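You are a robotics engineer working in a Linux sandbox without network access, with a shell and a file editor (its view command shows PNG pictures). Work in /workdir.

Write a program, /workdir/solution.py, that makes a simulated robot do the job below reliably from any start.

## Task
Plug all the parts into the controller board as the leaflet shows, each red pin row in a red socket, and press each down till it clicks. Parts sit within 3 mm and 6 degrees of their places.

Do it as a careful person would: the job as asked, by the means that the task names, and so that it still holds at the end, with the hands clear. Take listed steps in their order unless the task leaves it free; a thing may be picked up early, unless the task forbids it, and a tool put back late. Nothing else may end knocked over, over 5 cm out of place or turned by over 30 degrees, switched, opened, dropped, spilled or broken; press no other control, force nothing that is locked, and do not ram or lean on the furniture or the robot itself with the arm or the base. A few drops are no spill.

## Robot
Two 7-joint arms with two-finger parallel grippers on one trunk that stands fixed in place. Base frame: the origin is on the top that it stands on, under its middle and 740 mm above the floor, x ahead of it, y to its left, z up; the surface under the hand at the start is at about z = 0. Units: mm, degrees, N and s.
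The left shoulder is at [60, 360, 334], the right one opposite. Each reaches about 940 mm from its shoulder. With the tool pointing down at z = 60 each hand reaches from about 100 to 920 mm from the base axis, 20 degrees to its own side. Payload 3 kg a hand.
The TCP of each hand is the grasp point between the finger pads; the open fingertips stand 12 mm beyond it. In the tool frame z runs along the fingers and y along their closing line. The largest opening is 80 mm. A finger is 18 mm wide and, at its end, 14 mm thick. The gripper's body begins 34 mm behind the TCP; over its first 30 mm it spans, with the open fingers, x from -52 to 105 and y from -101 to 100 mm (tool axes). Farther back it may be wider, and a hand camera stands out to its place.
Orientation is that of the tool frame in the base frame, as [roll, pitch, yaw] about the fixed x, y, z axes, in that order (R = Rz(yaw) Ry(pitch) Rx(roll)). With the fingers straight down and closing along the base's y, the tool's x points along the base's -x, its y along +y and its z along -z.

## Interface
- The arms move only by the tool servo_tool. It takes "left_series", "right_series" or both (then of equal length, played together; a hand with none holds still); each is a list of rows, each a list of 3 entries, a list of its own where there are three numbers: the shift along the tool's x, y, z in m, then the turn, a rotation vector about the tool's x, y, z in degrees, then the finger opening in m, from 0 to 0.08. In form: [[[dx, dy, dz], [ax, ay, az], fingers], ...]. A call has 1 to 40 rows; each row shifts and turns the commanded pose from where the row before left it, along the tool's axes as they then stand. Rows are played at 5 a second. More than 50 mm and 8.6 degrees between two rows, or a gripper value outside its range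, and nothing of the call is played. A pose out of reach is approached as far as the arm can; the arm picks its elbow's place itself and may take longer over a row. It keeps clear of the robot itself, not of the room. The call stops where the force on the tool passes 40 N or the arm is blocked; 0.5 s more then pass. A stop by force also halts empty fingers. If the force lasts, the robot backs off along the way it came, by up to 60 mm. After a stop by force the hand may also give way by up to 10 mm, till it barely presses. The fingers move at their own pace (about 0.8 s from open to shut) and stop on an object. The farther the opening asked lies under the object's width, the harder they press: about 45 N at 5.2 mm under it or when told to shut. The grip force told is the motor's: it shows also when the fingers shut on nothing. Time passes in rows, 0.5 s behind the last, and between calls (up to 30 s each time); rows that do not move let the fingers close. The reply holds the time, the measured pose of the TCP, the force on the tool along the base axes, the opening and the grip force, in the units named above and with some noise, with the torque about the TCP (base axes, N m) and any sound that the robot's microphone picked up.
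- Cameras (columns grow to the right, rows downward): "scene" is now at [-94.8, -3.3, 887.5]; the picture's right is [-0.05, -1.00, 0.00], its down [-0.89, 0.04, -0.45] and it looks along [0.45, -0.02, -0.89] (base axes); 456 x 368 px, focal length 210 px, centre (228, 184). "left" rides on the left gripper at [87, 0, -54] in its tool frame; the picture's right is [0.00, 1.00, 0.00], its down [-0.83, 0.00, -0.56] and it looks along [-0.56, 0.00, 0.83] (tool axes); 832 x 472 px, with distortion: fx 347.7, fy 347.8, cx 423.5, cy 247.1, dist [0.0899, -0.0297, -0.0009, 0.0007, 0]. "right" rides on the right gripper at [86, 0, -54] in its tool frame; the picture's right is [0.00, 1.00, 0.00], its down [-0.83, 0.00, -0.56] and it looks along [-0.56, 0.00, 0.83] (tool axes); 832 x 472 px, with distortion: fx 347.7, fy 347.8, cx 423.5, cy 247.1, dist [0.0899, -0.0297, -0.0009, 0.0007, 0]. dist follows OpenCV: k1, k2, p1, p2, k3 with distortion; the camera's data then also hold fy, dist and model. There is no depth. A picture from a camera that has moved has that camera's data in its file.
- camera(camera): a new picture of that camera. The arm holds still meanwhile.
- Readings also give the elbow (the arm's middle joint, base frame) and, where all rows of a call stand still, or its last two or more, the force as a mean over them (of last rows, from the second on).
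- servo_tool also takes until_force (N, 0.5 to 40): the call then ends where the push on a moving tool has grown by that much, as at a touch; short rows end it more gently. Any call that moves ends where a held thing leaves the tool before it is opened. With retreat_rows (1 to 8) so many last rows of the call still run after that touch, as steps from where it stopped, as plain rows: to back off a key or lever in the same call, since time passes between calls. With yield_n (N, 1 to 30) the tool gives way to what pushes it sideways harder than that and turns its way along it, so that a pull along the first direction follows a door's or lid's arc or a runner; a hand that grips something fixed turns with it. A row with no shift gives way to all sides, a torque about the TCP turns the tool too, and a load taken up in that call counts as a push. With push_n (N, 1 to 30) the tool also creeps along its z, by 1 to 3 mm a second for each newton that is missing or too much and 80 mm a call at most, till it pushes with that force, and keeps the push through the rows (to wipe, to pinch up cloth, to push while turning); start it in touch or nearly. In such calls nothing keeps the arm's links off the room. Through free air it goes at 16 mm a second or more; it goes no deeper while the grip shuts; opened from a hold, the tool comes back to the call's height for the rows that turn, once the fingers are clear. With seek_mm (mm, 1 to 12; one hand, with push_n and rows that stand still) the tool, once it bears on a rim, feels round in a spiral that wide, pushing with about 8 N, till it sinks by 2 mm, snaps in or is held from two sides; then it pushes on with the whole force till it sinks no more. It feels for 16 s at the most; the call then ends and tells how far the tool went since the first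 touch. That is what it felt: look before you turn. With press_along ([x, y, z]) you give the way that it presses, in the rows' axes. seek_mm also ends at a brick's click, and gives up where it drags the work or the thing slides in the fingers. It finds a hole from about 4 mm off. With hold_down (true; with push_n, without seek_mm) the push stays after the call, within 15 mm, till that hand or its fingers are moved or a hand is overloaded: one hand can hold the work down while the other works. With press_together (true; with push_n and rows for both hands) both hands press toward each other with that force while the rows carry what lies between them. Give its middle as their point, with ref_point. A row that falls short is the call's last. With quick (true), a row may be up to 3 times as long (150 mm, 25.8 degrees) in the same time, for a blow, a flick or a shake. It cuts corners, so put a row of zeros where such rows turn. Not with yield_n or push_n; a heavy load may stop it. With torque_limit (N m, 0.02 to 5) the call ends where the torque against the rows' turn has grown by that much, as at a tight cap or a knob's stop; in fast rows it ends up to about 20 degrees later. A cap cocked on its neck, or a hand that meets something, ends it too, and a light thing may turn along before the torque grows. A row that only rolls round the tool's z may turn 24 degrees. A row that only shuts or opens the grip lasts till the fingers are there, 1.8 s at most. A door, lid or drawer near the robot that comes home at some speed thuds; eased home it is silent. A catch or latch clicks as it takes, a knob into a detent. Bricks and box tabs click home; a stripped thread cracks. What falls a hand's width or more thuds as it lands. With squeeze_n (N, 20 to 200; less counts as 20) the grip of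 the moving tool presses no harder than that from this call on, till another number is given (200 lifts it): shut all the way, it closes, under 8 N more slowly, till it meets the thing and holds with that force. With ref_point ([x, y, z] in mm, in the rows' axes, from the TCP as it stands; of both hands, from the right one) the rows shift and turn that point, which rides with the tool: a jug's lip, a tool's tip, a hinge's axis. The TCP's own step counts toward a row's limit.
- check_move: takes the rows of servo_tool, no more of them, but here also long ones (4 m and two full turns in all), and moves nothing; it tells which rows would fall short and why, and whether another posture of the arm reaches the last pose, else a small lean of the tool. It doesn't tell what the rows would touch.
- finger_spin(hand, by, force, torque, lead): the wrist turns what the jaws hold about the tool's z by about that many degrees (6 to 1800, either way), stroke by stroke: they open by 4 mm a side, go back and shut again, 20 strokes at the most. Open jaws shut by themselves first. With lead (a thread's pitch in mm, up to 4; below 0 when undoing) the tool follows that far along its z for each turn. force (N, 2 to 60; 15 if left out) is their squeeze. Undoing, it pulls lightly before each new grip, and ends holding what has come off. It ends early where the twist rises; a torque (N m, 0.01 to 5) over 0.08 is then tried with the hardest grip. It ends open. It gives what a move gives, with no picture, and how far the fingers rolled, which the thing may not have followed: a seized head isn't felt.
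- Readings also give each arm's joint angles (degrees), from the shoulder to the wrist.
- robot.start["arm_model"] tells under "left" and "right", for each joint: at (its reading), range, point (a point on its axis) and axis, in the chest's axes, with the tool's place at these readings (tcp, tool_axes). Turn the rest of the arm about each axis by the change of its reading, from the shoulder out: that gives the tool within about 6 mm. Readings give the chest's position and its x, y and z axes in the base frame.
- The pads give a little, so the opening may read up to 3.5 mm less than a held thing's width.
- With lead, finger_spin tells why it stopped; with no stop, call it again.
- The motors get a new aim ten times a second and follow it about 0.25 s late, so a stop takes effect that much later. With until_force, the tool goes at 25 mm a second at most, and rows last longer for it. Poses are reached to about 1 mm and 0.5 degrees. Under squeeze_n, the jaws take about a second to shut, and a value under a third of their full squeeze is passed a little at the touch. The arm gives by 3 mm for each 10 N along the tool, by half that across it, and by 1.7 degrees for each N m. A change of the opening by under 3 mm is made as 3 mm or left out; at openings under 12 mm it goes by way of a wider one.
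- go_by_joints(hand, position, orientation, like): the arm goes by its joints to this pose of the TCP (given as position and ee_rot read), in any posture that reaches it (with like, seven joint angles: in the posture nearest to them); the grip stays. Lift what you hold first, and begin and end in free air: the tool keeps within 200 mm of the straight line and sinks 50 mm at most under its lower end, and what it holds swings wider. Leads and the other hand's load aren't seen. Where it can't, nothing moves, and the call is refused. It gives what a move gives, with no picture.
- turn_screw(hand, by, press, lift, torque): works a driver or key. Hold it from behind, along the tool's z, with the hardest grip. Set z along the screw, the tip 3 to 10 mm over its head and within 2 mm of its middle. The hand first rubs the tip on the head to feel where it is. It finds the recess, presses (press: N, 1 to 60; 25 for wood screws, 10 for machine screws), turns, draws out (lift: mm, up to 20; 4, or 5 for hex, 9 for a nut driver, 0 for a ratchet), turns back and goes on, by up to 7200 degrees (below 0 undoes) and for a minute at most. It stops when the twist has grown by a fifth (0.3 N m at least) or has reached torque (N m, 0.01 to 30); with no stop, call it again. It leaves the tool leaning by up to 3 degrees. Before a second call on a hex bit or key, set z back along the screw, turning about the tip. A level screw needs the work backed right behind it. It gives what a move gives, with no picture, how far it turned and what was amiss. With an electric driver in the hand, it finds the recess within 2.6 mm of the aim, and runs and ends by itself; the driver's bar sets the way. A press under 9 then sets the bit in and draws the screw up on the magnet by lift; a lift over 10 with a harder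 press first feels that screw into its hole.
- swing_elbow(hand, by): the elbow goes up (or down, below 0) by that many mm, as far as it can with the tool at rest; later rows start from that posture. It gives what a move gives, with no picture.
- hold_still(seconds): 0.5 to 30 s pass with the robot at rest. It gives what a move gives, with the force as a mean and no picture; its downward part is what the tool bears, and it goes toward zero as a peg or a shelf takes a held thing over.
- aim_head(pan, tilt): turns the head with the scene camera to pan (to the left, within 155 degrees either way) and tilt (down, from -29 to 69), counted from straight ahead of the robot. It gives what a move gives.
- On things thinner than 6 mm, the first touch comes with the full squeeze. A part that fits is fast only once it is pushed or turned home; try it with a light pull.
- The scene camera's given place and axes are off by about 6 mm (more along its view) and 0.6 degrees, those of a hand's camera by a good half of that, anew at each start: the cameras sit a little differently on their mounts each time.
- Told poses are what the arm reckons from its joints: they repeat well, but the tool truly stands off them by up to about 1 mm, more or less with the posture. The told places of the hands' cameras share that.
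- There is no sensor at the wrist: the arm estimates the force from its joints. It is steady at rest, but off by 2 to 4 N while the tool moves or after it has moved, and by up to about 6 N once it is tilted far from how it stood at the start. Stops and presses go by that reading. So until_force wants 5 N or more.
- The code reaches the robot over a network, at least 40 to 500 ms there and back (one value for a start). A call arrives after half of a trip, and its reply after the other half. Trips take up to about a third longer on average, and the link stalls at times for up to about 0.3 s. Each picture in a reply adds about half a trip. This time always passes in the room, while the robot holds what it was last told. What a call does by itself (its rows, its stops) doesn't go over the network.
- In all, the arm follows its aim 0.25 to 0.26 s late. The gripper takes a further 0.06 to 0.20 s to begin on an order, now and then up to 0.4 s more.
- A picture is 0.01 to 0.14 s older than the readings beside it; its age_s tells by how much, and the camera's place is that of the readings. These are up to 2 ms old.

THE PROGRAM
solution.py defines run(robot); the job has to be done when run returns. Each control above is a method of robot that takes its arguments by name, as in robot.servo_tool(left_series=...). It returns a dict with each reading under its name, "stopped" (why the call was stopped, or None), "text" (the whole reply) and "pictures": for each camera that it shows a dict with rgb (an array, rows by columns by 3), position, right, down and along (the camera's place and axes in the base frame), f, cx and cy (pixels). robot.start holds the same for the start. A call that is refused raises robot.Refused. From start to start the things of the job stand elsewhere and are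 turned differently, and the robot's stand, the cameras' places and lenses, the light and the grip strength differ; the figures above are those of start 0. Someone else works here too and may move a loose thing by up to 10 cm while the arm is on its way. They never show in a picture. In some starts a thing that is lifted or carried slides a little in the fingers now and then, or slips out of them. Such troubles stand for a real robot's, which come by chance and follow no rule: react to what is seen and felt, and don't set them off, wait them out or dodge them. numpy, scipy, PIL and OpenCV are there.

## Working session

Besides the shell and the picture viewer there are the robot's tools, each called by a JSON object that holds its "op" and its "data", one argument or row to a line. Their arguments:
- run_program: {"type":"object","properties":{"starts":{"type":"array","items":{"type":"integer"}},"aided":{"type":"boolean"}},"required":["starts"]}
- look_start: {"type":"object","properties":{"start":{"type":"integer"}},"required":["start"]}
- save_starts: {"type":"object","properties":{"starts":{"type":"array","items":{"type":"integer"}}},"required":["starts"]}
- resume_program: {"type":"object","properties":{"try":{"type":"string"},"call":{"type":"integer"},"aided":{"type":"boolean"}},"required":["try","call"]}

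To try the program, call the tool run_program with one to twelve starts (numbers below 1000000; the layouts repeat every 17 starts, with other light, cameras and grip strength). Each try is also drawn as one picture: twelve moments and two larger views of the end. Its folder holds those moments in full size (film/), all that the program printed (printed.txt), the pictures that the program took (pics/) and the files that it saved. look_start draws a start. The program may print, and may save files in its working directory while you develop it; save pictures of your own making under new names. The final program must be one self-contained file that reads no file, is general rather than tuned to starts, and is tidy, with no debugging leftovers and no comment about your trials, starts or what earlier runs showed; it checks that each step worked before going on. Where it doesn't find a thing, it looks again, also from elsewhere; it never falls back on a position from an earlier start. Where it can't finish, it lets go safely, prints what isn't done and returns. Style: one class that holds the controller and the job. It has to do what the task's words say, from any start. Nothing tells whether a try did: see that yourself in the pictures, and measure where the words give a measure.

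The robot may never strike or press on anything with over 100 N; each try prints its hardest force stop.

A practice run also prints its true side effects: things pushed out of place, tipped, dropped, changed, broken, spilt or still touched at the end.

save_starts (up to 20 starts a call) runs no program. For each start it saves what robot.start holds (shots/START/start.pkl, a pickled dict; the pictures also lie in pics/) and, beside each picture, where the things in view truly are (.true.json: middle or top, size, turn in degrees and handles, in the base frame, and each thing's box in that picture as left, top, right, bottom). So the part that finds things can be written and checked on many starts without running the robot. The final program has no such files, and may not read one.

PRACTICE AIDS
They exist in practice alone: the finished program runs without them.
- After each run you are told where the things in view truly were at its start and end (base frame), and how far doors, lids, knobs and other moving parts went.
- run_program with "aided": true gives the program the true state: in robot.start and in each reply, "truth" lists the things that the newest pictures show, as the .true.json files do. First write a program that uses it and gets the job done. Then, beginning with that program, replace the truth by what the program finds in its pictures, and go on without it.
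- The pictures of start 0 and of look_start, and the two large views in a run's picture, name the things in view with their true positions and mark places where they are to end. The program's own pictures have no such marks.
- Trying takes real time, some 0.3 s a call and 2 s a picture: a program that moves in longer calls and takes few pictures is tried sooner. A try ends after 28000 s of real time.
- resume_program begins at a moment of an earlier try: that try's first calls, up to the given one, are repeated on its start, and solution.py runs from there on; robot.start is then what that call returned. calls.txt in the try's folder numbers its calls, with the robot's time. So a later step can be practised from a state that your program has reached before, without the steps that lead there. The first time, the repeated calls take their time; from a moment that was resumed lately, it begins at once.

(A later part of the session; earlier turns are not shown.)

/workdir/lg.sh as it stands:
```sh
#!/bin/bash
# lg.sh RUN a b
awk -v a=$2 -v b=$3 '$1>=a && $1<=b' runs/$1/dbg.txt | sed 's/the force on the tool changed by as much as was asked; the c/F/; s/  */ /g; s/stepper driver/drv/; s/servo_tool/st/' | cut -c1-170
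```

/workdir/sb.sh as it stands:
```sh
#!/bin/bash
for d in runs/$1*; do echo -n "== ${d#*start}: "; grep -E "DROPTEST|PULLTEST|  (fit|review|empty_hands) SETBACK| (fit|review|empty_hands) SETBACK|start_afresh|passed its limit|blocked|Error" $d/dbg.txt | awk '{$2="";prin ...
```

{"op": "run_program", "data": {
  "starts": [77,78,79,80,81,82,83,63,70]
}}

```text
start 77: the program ran to its end; ended at 1796 s after 977 calls; force stops 0; side effects: none; picture: runs/023_start77/film.png
truly, at the start (base frame, mm): stepper driver middle [388.0, 476.0, 7.0], turned 54.0 degrees; stepper driver middle [439.0, 261.0, 17.0], turned 170.0 degrees; stepper driver middle [353.0, 340.0, 24.0], turned -90.0 degrees; display module middle [247.0, 362.0, 22.0], turned -90.0 degrees; heater relay middle [415.0, -50.0, 28.0], turned -90.0 degrees; red fuse middle [429.0, 156.0, 12.0], turned 35.0 degrees; blue fuse middle [480.0, 0.0, 2.0], turned 29.0 degrees; controller leaflet middle [632.0, 134.0, 133.0], turned -89.0 degrees; controller board middle [333.0, 140.0, 27.0], turned -90.0 degrees; controller kit board middle [333.0, 140.0, 10.0], turned -90.0 degrees
truly, at the end (base frame, mm): stepper driver middle [377.0, 149.0, 38.0], turned -91.0 degrees; stepper driver middle [376.0, 219.0, 37.0], turned -90.0 degrees; stepper driver middle [376.0, 184.0, 37.0], turned -90.0 degrees; stepper driver middle [376.0, 114.0, 37.0], turned -90.0 degrees; processor module middle [337.0, 208.0, 34.0], turned -89.0 degrees; card reader middle [337.0, 153.0, 32.0], turned -90.0 degrees; display module middle [293.0, 189.0, 35.0], turned -90.0 degrees; heater relay middle [376.0, 63.0, 41.0], turned -89.0 degrees; red fuse middle [337.0, 117.0, 35.0], turned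 91.0 degrees; blue fuse middle [337.0, 89.0, 35.0], turned -90.0 degrees; long terminal plug middle [290.0, 92.0, 35.0], turned 90.0 degrees; short terminal plug middle [337.0, 55.0, 35.0], turned 92.0 degrees; short terminal plug middle [290.0, 55.0, 35.0], turned 90.0 degrees; menu knob middle [290.0, 129.0, 40.0], turned -90.0 degrees
All parts are plugged in.
Nat 1796 14 495 [] [1, 1, 1, 1, 2, 1, 1, 1, 1, 1, 2, 1, 1, 1]

start 78: the program ran to its end; ended at 1619 s after 979 calls; force stops 0; side effects: none; picture: runs/023_start78/film.png
truly, at the start (base frame, mm): stepper driver middle [422.0, 347.0, 11.0], turned -176.0 degrees; stepper driver middle [438.0, 183.0, 7.0], turned -26.0 degrees; display module middle [197.0, 262.0, 22.0], turned -90.0 degrees; heater relay middle [365.0, -150.0, 28.0], turned -90.0 degrees; controller leaflet middle [577.0, 29.0, 133.0], turned -91.0 degrees
truly, at the end (base frame, mm): stepper driver middle [326.0, 14.0, 37.0], turned -90.0 degrees; stepper driver middle [327.0, 119.0, 38.0], turned -90.0 degrees; stepper driver middle [327.0, 84.0, 37.0], turned -90.0 degrees; stepper driver middle [327.0, 49.0, 37.0], turned -90.0 degrees; processor module middle [288.0, 108.0, 33.0], turned -90.0 degrees; card reader middle [287.0, 53.0, 32.0], turned -90.0 degrees; display module middle [244.0, 90.0, 36.0], turned -90.0 degrees; heater relay middle [327.0, -37.0, 41.0], turned -90.0 degrees; red fuse middle [287.0, 17.0, 35.0], turned -90.0 degrees; blue fuse middle [287.0, -11.0, 35.0], turned -89.0 degrees; long terminal plug middle [240.0, -8.0, 36.0], turned -89.0 degrees; short terminal plug middle [287.0, -45.0, 36.0], turned -91.0 degrees; short terminal plug middle [240.0, -44.0, 35.0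], turned 91.0 degrees; menu knob middle [240.0, 29.0, 40.0], turned -90.0 degrees
All parts are plugged in.
Nat 1619 14 517 [] [1, 1, 1, 1, 1, 1, 1, 1, 1, 1, 3, 1, 1, 1]

start 79: the program ran to its end; ended at 1765 s after 972 calls; force stops 0; side effects: none; picture: runs/023_start79/film.png
truly, at the start (base frame, mm): stepper driver middle [411.0, 140.0, 24.0], turned -90.0 degrees; stepper driver middle [449.0, 81.0, 17.0], turned -87.0 degrees; processor module middle [303.0, 168.0, 20.0], turned -90.0 degrees; card reader middle [465.0, -350.0, 11.0], turned 122.0 degrees; display module middle [247.0, 162.0, 22.0], turned -90.0 degrees; heater relay middle [439.0, -198.0, 23.0], turned -13.0 degrees; red fuse middle [390.0, -199.0, 12.0], turned -164.0 degrees; blue fuse middle [489.0, -200.0, 2.0], turned 146.0 degrees; controller leaflet middle [620.0, -55.0, 133.0], turned -87.0 degrees; controller board middle [333.0, -60.0, 27.0], turned -90.0 degrees; controller kit board middle [333.0, -60.0, 10.0], turned -90.0 degrees; yellow duster middle [513.0, -532.0, 23.0], its own corners [[556.0, -510.0, 1.0], [474.0, -433.0, 1.0], [529.0, -482.0, 31.0], [515.0, -618.0, 1.0]], 21% lying open
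truly, at the end (base frame, mm): stepper driver middle [377.0, -85.0, 37.0], turned -90.0 degrees; stepper driver middle [377.0, -15.0, 37.0], turned -90.0 degrees; stepper driver middle [377.0, -50.0, 36.0], turned -90.0 degrees; stepper driver middle [377.0, 20.0, 37.0], turned -90.0 degrees; processor module middle [338.0, 8.0, 33.0], turned -90.0 degrees; card reader middle [338.0, -46.0, 33.0], turned -90.0 degrees; display module middle [294.0, -10.0, 34.0], turned -90.0 degrees; heater relay middle [377.0, -135.0, 41.0], turned -90.0 degrees; red fuse middle [338.0, -82.0, 35.0], turned -90.0 degrees; blue fuse middle [338.0, -110.0, 35.0], turned -90.0 degrees; long terminal plug middle [290.0, -108.0, 35.0], turned -90.0 degrees; short terminal plug middle [337.0, -144.0, 35.0], turned 90.0 degrees; short terminal plug middle [290.0, -144.0, 35.0], turned -90.0 degrees; menu knob middle [290.0, -70.0, 40.0], turned -91.0 degrees
All parts are plugged in.
Nat 1765 14 506 [] [1, 1, 1, 2, 1, 1, 1, 1, 2, 2, 1, 1, 1, 1]

start 80: the program ran to its end; ended at 1770 s after 943 calls; force stops 1, the hardest at 40 N; side effects: none; picture: runs/023_start80/film.png
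truly, at the start (base frame, mm): stepper driver middle [453.0, 368.0, 9.0], turned 59.0 degrees; stepper driver middle [468.0, 205.0, 11.0], turned -173.0 degrees; display module middle [247.0, 262.0, 22.0], turned -90.0 degrees; heater relay middle [415.0, -150.0, 28.0], turned -90.0 degrees; controller leaflet middle [618.0, 50.0, 133.0], turned -91.0 degrees; controller board middle [333.0, 40.0, 27.0], turned -90.0 degrees; yellow duster middle [513.0, -432.0, 23.0], its own corners [[556.0, -410.0, 1.0], [473.0, -333.0, 1.0], [529.0, -382.0, 31.0], [515.0, -518.0, 1.0]], 21% lying open
truly, at the end (base frame, mm): stepper driver middle [376.0, 49.0, 37.0], turned -90.0 degrees; stepper driver middle [377.0, 119.0, 37.0], turned -90.0 degrees; stepper driver middle [376.0, 84.0, 38.0], turned -90.0 degrees; stepper driver middle [376.0, 14.0, 37.0], turned -90.0 degrees; processor module middle [337.0, 107.0, 34.0], turned -91.0 degrees; card reader middle [337.0, 53.0, 32.0], turned -91.0 degrees; display module middle [293.0, 89.0, 34.0], turned -90.0 degrees; heater relay middle [375.0, -37.0, 41.0], turned -90.0 degrees; red fuse middle [337.0, 17.0, 35.0], turned -90.0 degrees; blue fuse middle [337.0, -11.0, 35.0], turned -90.0 degrees; long terminal plug middle [290.0, -8.0, 36.0], turned -90.0 degrees; short terminal plug middle [290.0, -45.0, 35.0], turned -91.0 degrees; short terminal plug middle [337.0, -45.0, 35.0], turned 90.0 degrees; menu knob middle [290.0, 29.0, 40.0], turned -91.0 degrees
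All parts are plugged in.
Nat 1770 14 546 [] [1, 1, 2, 1, 2, 2, 1, 1, 1, 1, 1, 1, 1, 1]

start 81: the program ran to its end; ended at 1479 s after 924 calls; force stops 0; side effects: none; picture: runs/023_start81/film.png
truly, at the start (base frame, mm): processor module middle [303.0, 268.0, 20.0], turned -90.0 degrees; card reader middle [415.0, -215.0, 19.0], turned 0.0 degrees; display module middle [211.0, 213.0, 17.0], turned -56.0 degrees; heater relay middle [415.0, -150.0, 28.0], turned -90.0 degrees; long terminal plug middle [299.0, -153.0, 22.0], turned -90.0 degrees; controller leaflet middle [626.0, 21.0, 133.0], turned -88.0 degrees; controller board middle [333.0, 40.0, 27.0], turned -90.0 degrees; controller kit board middle [333.0, 40.0, 10.0], turned -90.0 degrees; yellow duster middle [513.0, -432.0, 23.0], its own corners [[556.0, -410.0, 1.0], [473.0, -333.0, 1.0], [529.0, -382.0, 31.0], [515.0, -518.0, 1.0]], 21% lying open
truly, at the end (base frame, mm): stepper driver middle [376.0, 119.0, 37.0], turned -90.0 degrees; stepper driver middle [376.0, 49.0, 36.0], turned -90.0 degrees; stepper driver middle [377.0, 84.0, 37.0], turned -90.0 degrees; stepper driver middle [377.0, 14.0, 37.0], turned -91.0 degrees; processor module middle [337.0, 107.0, 33.0], turned -90.0 degrees; card reader middle [338.0, 53.0, 32.0], turned -90.0 degrees; display module middle [293.0, 89.0, 34.0], turned -90.0 degrees; heater relay middle [377.0, -37.0, 41.0], turned -90.0 degrees; red fuse middle [337.0, 17.0, 35.0], turned -90.0 degrees; blue fuse middle [338.0, -11.0, 35.0], turned -90.0 degrees; long terminal plug middle [290.0, -9.0, 35.0], turned -89.0 degrees; short terminal plug middle [338.0, -45.0, 35.0], turned 90.0 degrees; short terminal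 plug middle [291.0, -45.0, 36.0], turned 90.0 degrees; menu knob middle [290.0, 29.0, 40.0], turned -89.0 degrees
All parts are plugged in.
Nat 1479 14 439 [] [1, 2, 1, 1, 1, 1, 1, 1, 1, 1, 1, 1, 1, 1]

start 82: the program ran to its end; ended at 1726 s after 971 calls; force stops 0; side effects: none; picture: runs/023_start82/film.png
truly, at the start (base frame, mm): processor module middle [303.0, 68.0, 20.0], turned -90.0 degrees; card reader middle [473.0, -473.0, 6.0], turned 97.0 degrees; display module middle [247.0, 62.0, 22.0], turned -90.0 degrees; heater relay middle [451.0, -299.0, 23.0], turned 13.0 degrees; red fuse middle [457.0, -181.0, 12.0], turned 67.0 degrees; blue fuse middle [386.0, -302.0, 12.0], turned -154.0 degrees; short terminal plug middle [381.0, -479.0, 7.0], turned 120.0 degrees; controller leaflet middle [621.0, -176.0, 133.0], turned -89.0 degrees; yellow duster middle [513.0, -632.0, 23.0], its own corners [[556.0, -610.0, 1.0], [474.0, -533.0, 1.0], [529.0, -582.0, 31.0], [515.0, -718.0, 1.0]], 21% lying open; controller board middle [333.0, -160.0, 27.0], turned -90.0 degrees; controller kit board middle [333.0, -160.0, 10.0], turned -90.0 degrees
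truly, at the end (base frame, mm): stepper driver middle [377.0, -150.0, 37.0], turned -91.0 degrees; stepper driver middle [378.0, -114.0, 37.0], turned -90.0 degrees; stepper driver middle [378.0, -80.0, 37.0], turned -90.0 degrees; stepper driver middle [377.0, -185.0, 37.0], turned -90.0 degrees; processor module middle [339.0, -91.0, 34.0], turned -90.0 degrees; card reader middle [338.0, -145.0, 32.0], turned -90.0 degrees; display module middle [295.0, -109.0, 35.0], turned -90.0 degrees; heater relay middle [377.0, -235.0, 41.0], turned -90.0 degrees; red fuse middle [338.0, -181.0, 35.0], turned 90.0 degrees; blue fuse middle [338.0, -209.0, 35.0], turned -90.0 degrees; long terminal plug middle [291.0, -207.0, 35.0], turned -91.0 degrees; short terminal plug middle [291.0, -243.0, 35.0], turned 89.0 degrees; short terminal plug middle [338.0, -244.0, 35.0], turned 90.0 degrees; menu knob middle [291.0, -169.0, 40.0], turned -90.0 degrees
All parts are plugged in.
Nat 1726 14 532 [] [1, 1, 1, 1, 1, 1, 1, 1, 2, 1, 1, 1, 1, 1]

start 83: the program ran to its end; ended at 1575 s after 937 calls; force stops 0; side effects: none; picture: runs/023_start83/film.png
truly, at the start (base frame, mm): stepper driver middle [450.0, 379.0, 7.0], turned 123.0 degrees; stepper driver middle [437.0, 184.0, 17.0], turned -3.0 degrees; processor module middle [303.0, 268.0, 20.0], turned -90.0 degrees; display module middle [247.0, 262.0, 22.0], turned -90.0 degrees; heater relay middle [481.0, -102.0, 13.0], turned 21.0 degrees; controller leaflet middle [628.0, 21.0, 133.0], turned -89.0 degrees
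truly, at the end (base frame, mm): stepper driver middle [377.0, 50.0, 36.0], turned -90.0 degrees; stepper driver middle [378.0, 120.0, 37.0], turned -90.0 degrees; stepper driver middle [377.0, 15.0, 37.0], turned -90.0 degrees; stepper driver middle [377.0, 85.0, 36.0], turned -90.0 degrees; processor module middle [338.0, 109.0, 33.0], turned -90.0 degrees; card reader middle [338.0, 55.0, 32.0], turned -90.0 degrees; display module middle [295.0, 91.0, 34.0], turned -90.0 degrees; heater relay middle [377.0, -35.0, 41.0], turned -90.0 degrees; red fuse middle [338.0, 19.0, 35.0], turned -90.0 degrees; blue fuse middle [338.0, -9.0, 35.0], turned -90.0 degrees; long terminal plug middle [291.0, -7.0, 35.0], turned -91.0 degrees; short terminal plug middle [291.0, -43.0, 36.0], turned 90.0 degrees; short terminal plug middle [338.0, -43.0, 35.0], turned 90.0 degrees; menu knob middle [291.0, 31.0, 40.0], turned -90.0 degrees
All parts are plugged in.
Nat 1575 14 481 [] [1, 1, 2, 1, 1, 1, 1, 1, 2, 1, 1, 1, 1, 1]

start 63: the program ran to its end; ended at 1121 s after 630 calls; force stops 0; side effects: none; picture: runs/023_start63/film.png
truly, at the start (base frame, mm): stepper driver middle [453.0, 368.0, 9.0], turned 59.0 degrees; stepper driver middle [468.0, 205.0, 11.0], turned -173.0 degrees; display module middle [247.0, 262.0, 22.0], turned -90.0 degrees; heater relay middle [415.0, -150.0, 28.0], turned -90.0 degrees; red fuse middle [448.0, -89.0, 12.0], turned -105.0 degrees; controller leaflet middle [618.0, 50.0, 133.0], turned -91.0 degrees; yellow duster middle [513.0, -432.0, 23.0], its own corners [[556.0, -410.0, 1.0], [473.0, -333.0, 1.0], [529.0, -382.0, 31.0], [515.0, -518.0, 1.0]], 21% lying open; controller board middle [333.0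, 40.0, 27.0], turned -90.0 degrees; controller kit board middle [333.0, 40.0, 10.0], turned -90.0 degrees
truly, at the end (base frame, mm): card reader middle [415.0, -215.0, 19.0], turned 0.0 degrees; display module middle [247.0, 262.0, 21.0], turned -90.0 degrees; heater relay middle [377.0, -35.0, 41.0], turned -90.0 degrees; long terminal plug middle [299.0, -153.0, 22.0], turned -90.0 degrees; short terminal plug middle [338.0, -43.0, 35.0], turned 90.0 degrees; menu knob middle [245.0, -152.0, 27.0], turned -90.0 degrees
All parts are plugged in.
Dev 1121 5 528 [0, 1, 2, 4, 5, 6, 11, 12, 13] [1, 1, 2, 4, 2]

start 70: the program ran to its end; ended at 1678 s after 747 calls; force stops 1, the hardest at 40 N; side effects: none; picture: runs/023_start70/film.png
truly, at the start (base frame, mm): display module middle [247.0, 162.0, 22.0], turned -90.0 degrees; heater relay middle [470.0, -203.0, 19.0], turned 0.0 degrees; controller leaflet middle [619.0, -48.0, 133.0], turned -90.0 degrees; yellow duster middle [513.0, -532.0, 23.0], its own corners [[556.0, -510.0, 1.0], [473.0, -433.0, 1.0], [529.0, -482.0, 31.0], [515.0, -618.0, 1.0]], 21% lying open
truly, at the end (base frame, mm): stepper driver middle [376.0, -85.0, 37.0], turned -90.0 degrees; stepper driver middle [353.0, 195.0, 24.0], turned 0.0 degrees; stepper driver middle [353.0, 140.0, 23.0], turned -90.0 degrees; processor module middle [303.0, 168.0, 19.0], turned -90.0 degrees; card reader middle [473.0, -327.0, 11.0], turned -82.0 degrees; display module middle [247.0, 162.0, 21.0], turned -90.0 degrees; heater relay middle [376.0, -137.0, 42.0], turned -90.0 degrees; long terminal plug middle [299.0, -253.0, 22.0], turned -90.0 degrees; short terminal plug middle [391.0, -308.0,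 27.0], turned -90.0 degrees; short terminal plug middle [282.0, -382.0, 7.0], turned -1.0 degrees; menu knob middle [245.0, -252.0, 27.0], turned -90.0 degrees; controller board middle [333.0, -60.0, 27.0], turned -90.0 degrees; controller kit board middle [333.0, -60.0, 10.0], turned -90.0 degrees; yellow duster middle [513.0, -532.0, 23.0], its own corners [[556.0, -510.0, 1.0], [473.0, -433.0, 1.0], [529.0, -482.0, 31.0], [515.0, -618.0, 1.0]], 21% lying open; controller leaflet middle [619.0, -48.0, 133.0], turned -90.0 degrees
    ^^^^^^^^^^^^^^^^^^^^^^^^^^^^^^^
TimeoutError: dev limit

Dev 1678 4 710 [0, 1, 2, 4, 5, 6, 10, 11, 12, 13] [1, 1, 6, 6, 2]
```

```bash
cd /workdir; ./sb.sh 023 2>&1 | cut -c1-170 | head -90
```

```text
== 63: 173 DROPTEST blue fuse [344. -18. 70.] | 292 DROPTEST red fuse [343. 6. 74.] | 329  it sticks fast | 352  the other hand cannot take it over | 404 start_afresh | 4
== 70: 162  it has been moved | 201  it cannot be made out in the finger | 253 DROPTEST blue fuse [339. -99. 65.] | 312 start_afresh | 328  the fingers have no room round
== 77: 299  slip | 721  it has to be laid down where the fi | 
== 78: 690  it has been moved | 711  it has to be laid down where the fi | 
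== 79: 212  it has been moved | 560  the fingers do not get hold of it | 654  it has to be laid down where the fi | 
== 80: 188  slip | 243 start_afresh | 374 ! servo_tool HIT | 378  slip | 458  it has to be laid down where the fi | 
== 81: 208  it does not click home | 
== 82: 507  it has to be laid down where the fi | 
== 83: 177  it has been moved | 595  it has to be laid down where the fi | 
```

View /workdir/runs/023_start80/film.png

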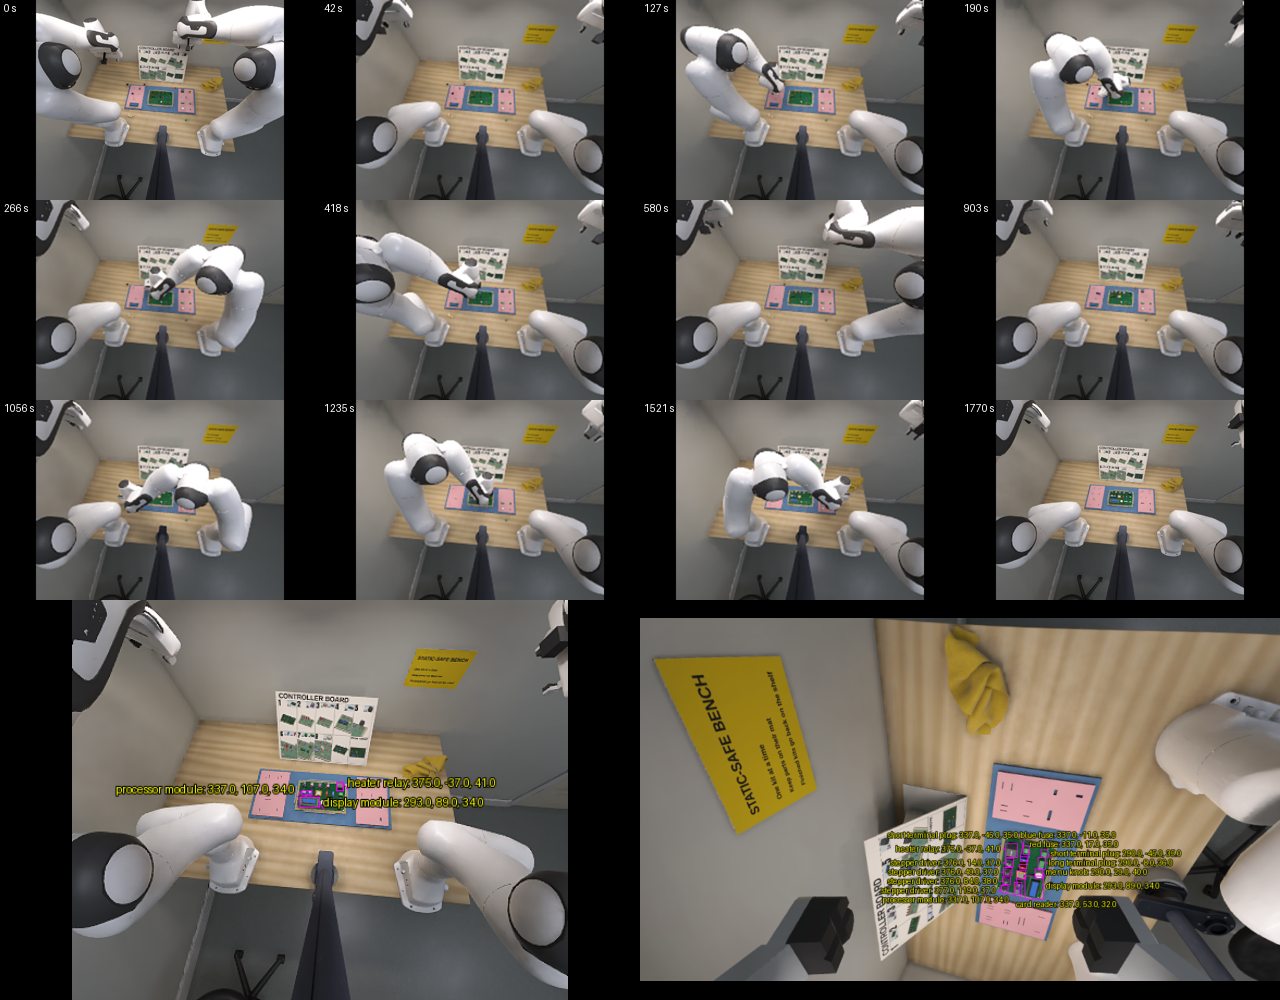

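```bash
cd /workdir; ./lg.sh 023_start80 355 385 | cut -c1-190; echo; ./lg.sh 023_start70 250 470 | cut -c1-170 | grep -v measure | head -120
```

```text
 355 675.6 measure 1 d [0.1, 0.4, -0.3] 0.6 deg e14.8 sh0.62 m0.7 sp0.0 seen1.03 lead324
 355 675.6 stands drv [view] -> 0.19 (0.3)
 355 675.6 FIT 4 card reader
 363 690.8 inspect card reader <[414.7, -214.7, 19.2] z[0.0, -0.01, 1.0] y0> lead626 True (2)
 363 690.8 choose_grip card reader left [x26/38 a0 tip[0, 1, 2] sk0 c0.9] (1)
 367 699.1 measure 1 d [0.2, 0.4, 0.1] 0.5 deg e25.9 sh0.58 m2.1 sp0.0 seen1.06 lead1311
 370 706.3 ! st F 
 371 707.2 reach 1.66 dz 0.1
 372 709.1 grasp left w 24.6 44.9 F [1.4, -0.9, 0.4] short [0.4, -0.1, 0.6]
 373 710.8 ! st F 
 374 712.7 ! st the force on the tool passed its limit at 40 N (the readings 
 378 717.5 lift SETBACK it slips out of the fingers
 378 717.5 pick_up SETBACK it slips out of the fingers
 378 717.5 fit SETBACK it slips out of the fingers

 252 519.4 board [-0.3, -0.3, -0.5] sh0.52
 253 525.2 DROPTEST blue fuse [339. -99. 65.]
 257 530.4 plug_in SETBACK dev drop
 257 530.4 fit SETBACK dev drop
 266 544.6 take_stock [view view] -> None (3.3)
 266 544.6 forget blue fuse [339.6, -98.0, 114.3] -> None (3.5)
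 274 558.4 find_kit [view view] -> True (3.2)
 284 578.5 calibrate left -> [view view view] (5.0)
 303 608.6 calibrate right -> [view view view] (4.9)
 312 622.3 get_bearings -> [view view view view view view] (19.6)
 312 622.3 take_stock [view view view view view view] -> None (64.2)
 312 622.3 start_afresh -> None (83.8)
 312 622.3 FIT 8 blue fuse
 320 661.9 inspect blue fuse <[340.0, -99.0, 25.8] z[0.0, 1.0, 0.05] y-88> lead0 True (2)
 320 661.9 choose_grip blue fuse [blue fuse 50 5] -> None (25.2)
 326 700.8 ! st F 
 328 704.4 nudge blue fuse -> None (1.2)
 328 704.4 fit SETBACK the fingers have no room round it
 328 704.4 FIT 8 blue fuse
 334 710.9 inspect blue fuse <[336.2, -100.5, 25.8] z[-0.07, 1.0, 0.06] y-86> lead0 True (2)
 334 710.9 choose_grip blue fuse left [y18/28 a86 tip[-3, 0, 3] sk5 c1.0] (21)
 343 752.4 ! st F 
 344 753.3 reach -0.57 dz 1.1
 345 754.5 grasp left w 18.4 25.0 F [0.8, -1.0, -0.2] short [0.1, -0.1, -0.2]
 348 757.4 track 3 [-0.0, 0.1, 0.1]
 352 767.9 choose_meeting SETBACK the other hand cannot take it over
 352 767.9 hand_over SETBACK the other hand cannot take it over
 352 767.9 fit SETBACK the other hand cannot take it over
 356 784.4 ! st F 
 358 788.2 put_down left -> None (0.4)
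 358 788.2 FIT 8 blue fuse
 364 794.4 inspect blue fuse <[375.9, -303.2, 21.3] z[-0.73, 0.68, 0.05] y-46> lead0 True (2)
 364 794.4 choose_grip blue fuse left [y18/31 a87 tip[-1, 0, -4] sk0 c1.8] (13)
 371 819.8 ! st F 
 372 820.8 reach 0.48 dz 0.3
 373 822.0 grasp left w 17.5 25.0 F [1.6, -3.0, 1.5] short [-0.0, -0.1, -0.4]
 378 828.2 choose_meeting left [y18/29 a3 tip[-3, 0, 9] sk0 c1.7] (3)
 389 852.0 reach dz 0.0
 390 853.4 grasp right w 18.2 24.9 F [0.1, -3.3, 1.0] short [-0.1, -0.0, 0.9]
 396 860.4 hand_over left [blue fuse 50 5] -> right (6.3)
 399 868.9 board [0.2, -0.0, -0.0] sh0.58
 402 873.5 board [-0.0, -0.0, -0.1] sh0.43
 403 878.8 ! st F 
 410 887.0 press 15 from [0.1, 0.0, 7.2] to [-0.4, 0.6, 4.2] F [1.6, 4.8, -0.1]
 412 889.3 ! st None heard: snap
 413 890.3 press 35 click from [-0.4, 0.6, 4.2] to [-0.1, 0.5, 1.3] F [-0.3, 1.4, 0.9]
 413 890.3 push_in True click from [0.4, 0.1, 44.7] to [-0.1, 0.5, 1.3] F [-0.3, 1.4, 0.9]
 417 895.1 stands blue fuse [view] -> 0.81 (0.3)
 417 895.1 FIT 9 red fuse
 423 902.6 inspect red fuse <[354.9, -238.1, 19.1] z[-0.0, -0.0, 1.0] y-90> lead0 True (2)
 423 902.6 choose_grip red fuse left [y18/31 a0 tip[-3, 0, 6] sk0 c1.1] (2)
 432 921.2 reach None dz 0.0
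 433 922.6 grasp left w 18.5 25.4 F [1.6, -2.1, 0.7] short [0.3, 0.0, 0.1]
 441 932.9 board [0.4, -0.3, -0.5] sh0.59
 442 937.0 DROPTEST red fuse [344. -92. 69.]
 446 942.5 plug_in SETBACK dev drop
 446 942.5 fit SETBACK dev drop
 455 957.2 take_stock [view view] -> None (2.9)
 455 957.2 forget red fuse [343.6, -91.6, 119.4] -> None (3.1)
 455 957.2 FIT 9 red fuse
 461 967.6 inspect red fuse <[343.5, -100.6, 25.5] z[0.01, 1.0, 0.06] y-76> lead0 True (2)
 461 967.6 choose_grip red fuse left [y18/36 a88 tip[-2, 0, 0] sk13 c2.0] (26)
 470 1012.9 ! st F 
```

```bash
cd /workdir; ./lg.sh 023_start70 470 750 | cut -c1-170 | grep -v -e measure -e '! st F' | head -120; echo ....; ./lg.sh 023_start80 378 460 | cut -c1-170 | grep -v -e measure -e '! st F' | head -50
```

```text
 471 1014.0 reach -0.72 dz 1.6
 472 1015.3 grasp left w 18.0 25.4 F [-1.0, -1.5, -1.0] short [-0.0, 0.7, -0.3]
 475 1018.2 track 3 [0.4, 0.8, 5.5]
 478 1031.0 lift SETBACK it sticks fast
 478 1031.0 pick_up SETBACK it sticks fast
 478 1031.0 fit SETBACK it sticks fast
 478 1031.0 FIT 9 red fuse
 485 1041.1 inspect red fuse <[343.0, -100.0, 28.0] z[0.12, 0.99, 0.06] y-97> lead0 True (2)
 485 1041.1 choose_grip red fuse right [y18/35 a67 tip[0, 0, -2] sk7 c2.0] (27)
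 493 1081.5 reach 0.98 dz 0.0
 494 1082.9 grasp right w 17.9 25.1 F [-4.5, 4.8, 0.8] short [1.0, -0.8, 0.9]
 495 1085.1 ! st the held thing left the tool; the commanded pose is now the 
 495 1085.1 pull_free SETBACK it slips out of the fingers
 495 1085.1 lift SETBACK it slips out of the fingers
 495 1085.1 pick_up SETBACK it slips out of the fingers
 495 1085.1 fit SETBACK it slips out of the fingers
 503 1097.9 take_stock [view view] -> None (3.3)
 503 1097.9 forget red fuse [346.7, -97.0, 99.3] -> None (3.5)
 511 1112.7 find_kit [view view] -> True (3.3)
 521 1132.3 calibrate left -> [view view view] (5.3)
 540 1162.3 calibrate right -> [view view view] (5.1)
 549 1175.4 get_bearings -> [view view view view view view] (20.2)
 549 1175.4 take_stock [view view view view view view] -> None (56.6)
 549 1175.4 start_afresh -> None (76.8)
 549 1175.4 FIT 9 red fuse
 555 1212.8 inspect red fuse <[350.9, -101.2, 26.1] z[0.23, 0.97, 0.06] y-98> lead0 True (2)
 555 1212.8 choose_grip red fuse [red fuse 22 5] -> None (26.6)
 562 1255.3 nudge red fuse -> None (1.1)
 562 1255.3 fit SETBACK the fingers have no room round it
 562 1255.3 FIT 9 red fuse
 568 1262.9 inspect red fuse <[345.2, -99.8, 26.1] z[0.19, 0.98, 0.05] y-101> lead0 True (2)
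 568 1262.9 choose_grip red fuse right [y18/29 a88 tip[-3, 0, 0] sk2 c1.0] (27)
 577 1306.1 reach -1.59 dz 1.8
 578 1307.4 grasp right w 17.7 25.4 F [-0.4, -0.5, 0.6] short [-0.2, -0.2, -0.4]
 581 1310.1 track 3 [0.3, -0.1, -0.2]
 585 1320.5 choose_meeting SETBACK the other hand cannot take it over
 585 1320.5 hand_over SETBACK the other hand cannot take it over
 585 1320.5 fit SETBACK the other hand cannot take it over
 589 1336.4 ! st the force on the tool passed its limit at 40 N (the readings 
 591 1340.4 put_down right -> None (0.7)
 591 1340.4 FIT 9 red fuse
 597 1348.1 inspect red fuse <[370.6, -260.2, 21.5] z[1.0, 0.02, 0.05] y175> lead0 True (2)
 597 1348.1 choose_grip red fuse left [y18/37 a92 tip[-1, 0, -2] sk0 c2.0] (16)
 607 1385.3 reach 0.33 dz 0.0
 608 1386.5 grasp left w 17.5 24.9 F [0.3, -1.2, 0.7] short [0.5, 0.7, -0.3]
 613 1392.7 choose_meeting left [x4/15 a8 tip[0, -3, 10] sk1 c1.0] (4)
 615 1399.1 REFUSED go_by_joints it found no way there; nothing moved
 627 1422.1 reach dz 0.0
 628 1423.3 grasp right w 4.4 25.2 F [0.4, -0.2, 0.2] short [-0.6, 0.5, -0.0]
 634 1430.0 hand_over left [red fuse 22 5] -> right (8.1)
 637 1435.1 board [-0.1, 0.0, -0.0] sh0.58
 640 1439.6 board [0.1, -0.0, 0.2] sh0.51
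 646 1451.1 press 15 from [-0.2, 0.6, 6.3] to [-0.7, 0.1, 4.7] F [-0.4, -0.6, 1.0]
 647 1468.3 seek 1.5 from [-0.7, 0.1, 4.7] to [-1.0, 0.1, 0.8] F [5.9, -1.6, 6.6]
 649 1470.6 ! st None heard: snap
 650 1471.7 press 35 click from [-1.0, 0.1, 0.8] to [-1.0, -0.4, -3.2] F [5.6, 1.4, 2.3]
 650 1471.7 push_in True click from [0.1, 0.8, 44.9] to [-1.0, -0.4, -3.2] F [5.6, 1.4, 2.3]
 654 1476.9 stands red fuse [view] -> 0.29 (0.3)
 654 1476.9 FIT 10 short terminal plug
 662 1488.0 inspect short terminal plug <[330.1, -358.7, 16.7] z[-0.98, -0.18, -0.0] y-79> lead0 True (2)
 662 1488.0 choose_grip short terminal plug left [x15/27 a92 tip[0, 4, 7] sk0 c1.1] (8)
 672 1516.1 reach 1.21 dz 0.0
 673 1517.3 grasp left w 14.1 26.0 F [1.2, -1.6, -0.7] short [0.3, 0.1, -0.2]
 678 1523.6 choose_meeting left [x15/26 a1 tip[0, -10, 2] sk0 c0.7] (3)
 685 1538.2 hand_over left [short terminal plug 84 5] -> left (5.0)
 685 1538.2 choose_meeting left [x15/27 a3 tip[0, -9, 2] sk0 c0.7] (3)
 695 1558.0 reach dz 0.0
 696 1559.4 grasp right w 14.5 25.4 F [-0.6, -3.1, 2.6] short [-1.0, -0.3, -0.7]
 702 1566.1 hand_over left [short terminal plug 84 5] -> right (7.3)
 705 1573.5 board [0.2, 0.5, -0.1] sh0.37
 706 1579.5 DROPTEST short terminal plug [ 354. -139. 68.]
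 710 1584.8 plug_in SETBACK dev drop
 710 1584.8 fit SETBACK dev drop
 718 1595.5 take_stock [view view] -> None (3.2)
 718 1595.5 forget short terminal plug [353.9, -139.3, 118.2] -> None (3.4)
 718 1595.5 FIT 10 short terminal plug
 726 1609.7 inspect short terminal plug <[352.3, -129.0, 31.3] z[-0.2, 0.98, 0.02] y-113> lead0 True (2)
 726 1609.7 choose_grip short terminal plug right [y13/27 a87 tip[2, 0, 10] sk25 c3.1] (23)
 735 1649.1 reach 1.84 dz 0.7
 736 1650.5 grasp right w 12.1 24.6 F [-1.1, 1.7, 0.1] short [0.6, 0.6, -0.1]
 739 1653.3 track 3 [-0.2, 0.0, -0.0]
 741 1665.6 fit SETBACK it has to be laid down where the fingers have more room
 747 1678.0 put_down right -> None (0.7)
....
 378 717.5 lift SETBACK it slips out of the fingers
 378 717.5 pick_up SETBACK it slips out of the fingers
 378 717.5 fit SETBACK it slips out of the fingers
 388 735.5 take_stock [view view] -> None (2.9)
 388 735.5 forget card reader [415.6, -212.6, 100.6] -> None (3.1)
 388 735.5 FIT 4 card reader
 394 745.1 inspect card reader <[413.7, -214.8, 19.2] z[0.01, 0.0, 1.0] y0> lead460 True (2)
 394 745.1 choose_grip card reader right [x26/38 a0 tip[0, 1, 2] sk0 c0.9] (1)
 403 760.0 reach 1.38 dz 0.0
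 404 761.3 grasp right w 24.8 45.0 F [-4.6, 0.4, 0.3] short [0.0, -0.1, -0.2]
 421 788.5 board [-0.2, 0.0, -0.2] sh0.57
 424 793.2 board [0.0, -0.1, 0.1] sh0.44
 431 805.8 press 15 from [-0.3, -0.0, 5.3] to [-0.6, 0.4, 4.1] F [-1.9, 1.6, 2.1]
 432 823.3 ! st it sank and bears again, or is held from two sides; the comm heard: snap
 432 823.3 seek 1.5 click from [-0.6, 0.4, 4.1] to [-0.0, 0.6, -0.8] F [-1.5, -0.1, -0.4]
 432 823.3 push_in True click from [0.4, 0.0, 44.9] to [-0.0, 0.6, -0.8] F [-1.5, -0.1, -0.4]
 436 827.8 stands card reader [view] -> 0.57 (0.4)
 436 827.8 FIT 5 processor
 444 841.0 inspect processor <[154.7, 282.4, 9.2] z[0.97, -0.25, 0.02] y-105> lead616 True (3)
 444 841.0 choose_grip processor right [z13/31 a90 tip[10, 4, 1] sk22 c4.6] (13)
 454 874.9 reach 0.31 dz -0.3
 455 876.7 grasp right w 12.9 44.7 F [-1.5, 0.4, 2.6] short [-0.4, -0.5, 0.7]
 458 881.8 fit SETBACK it has to be laid down where the fingers have more room
```

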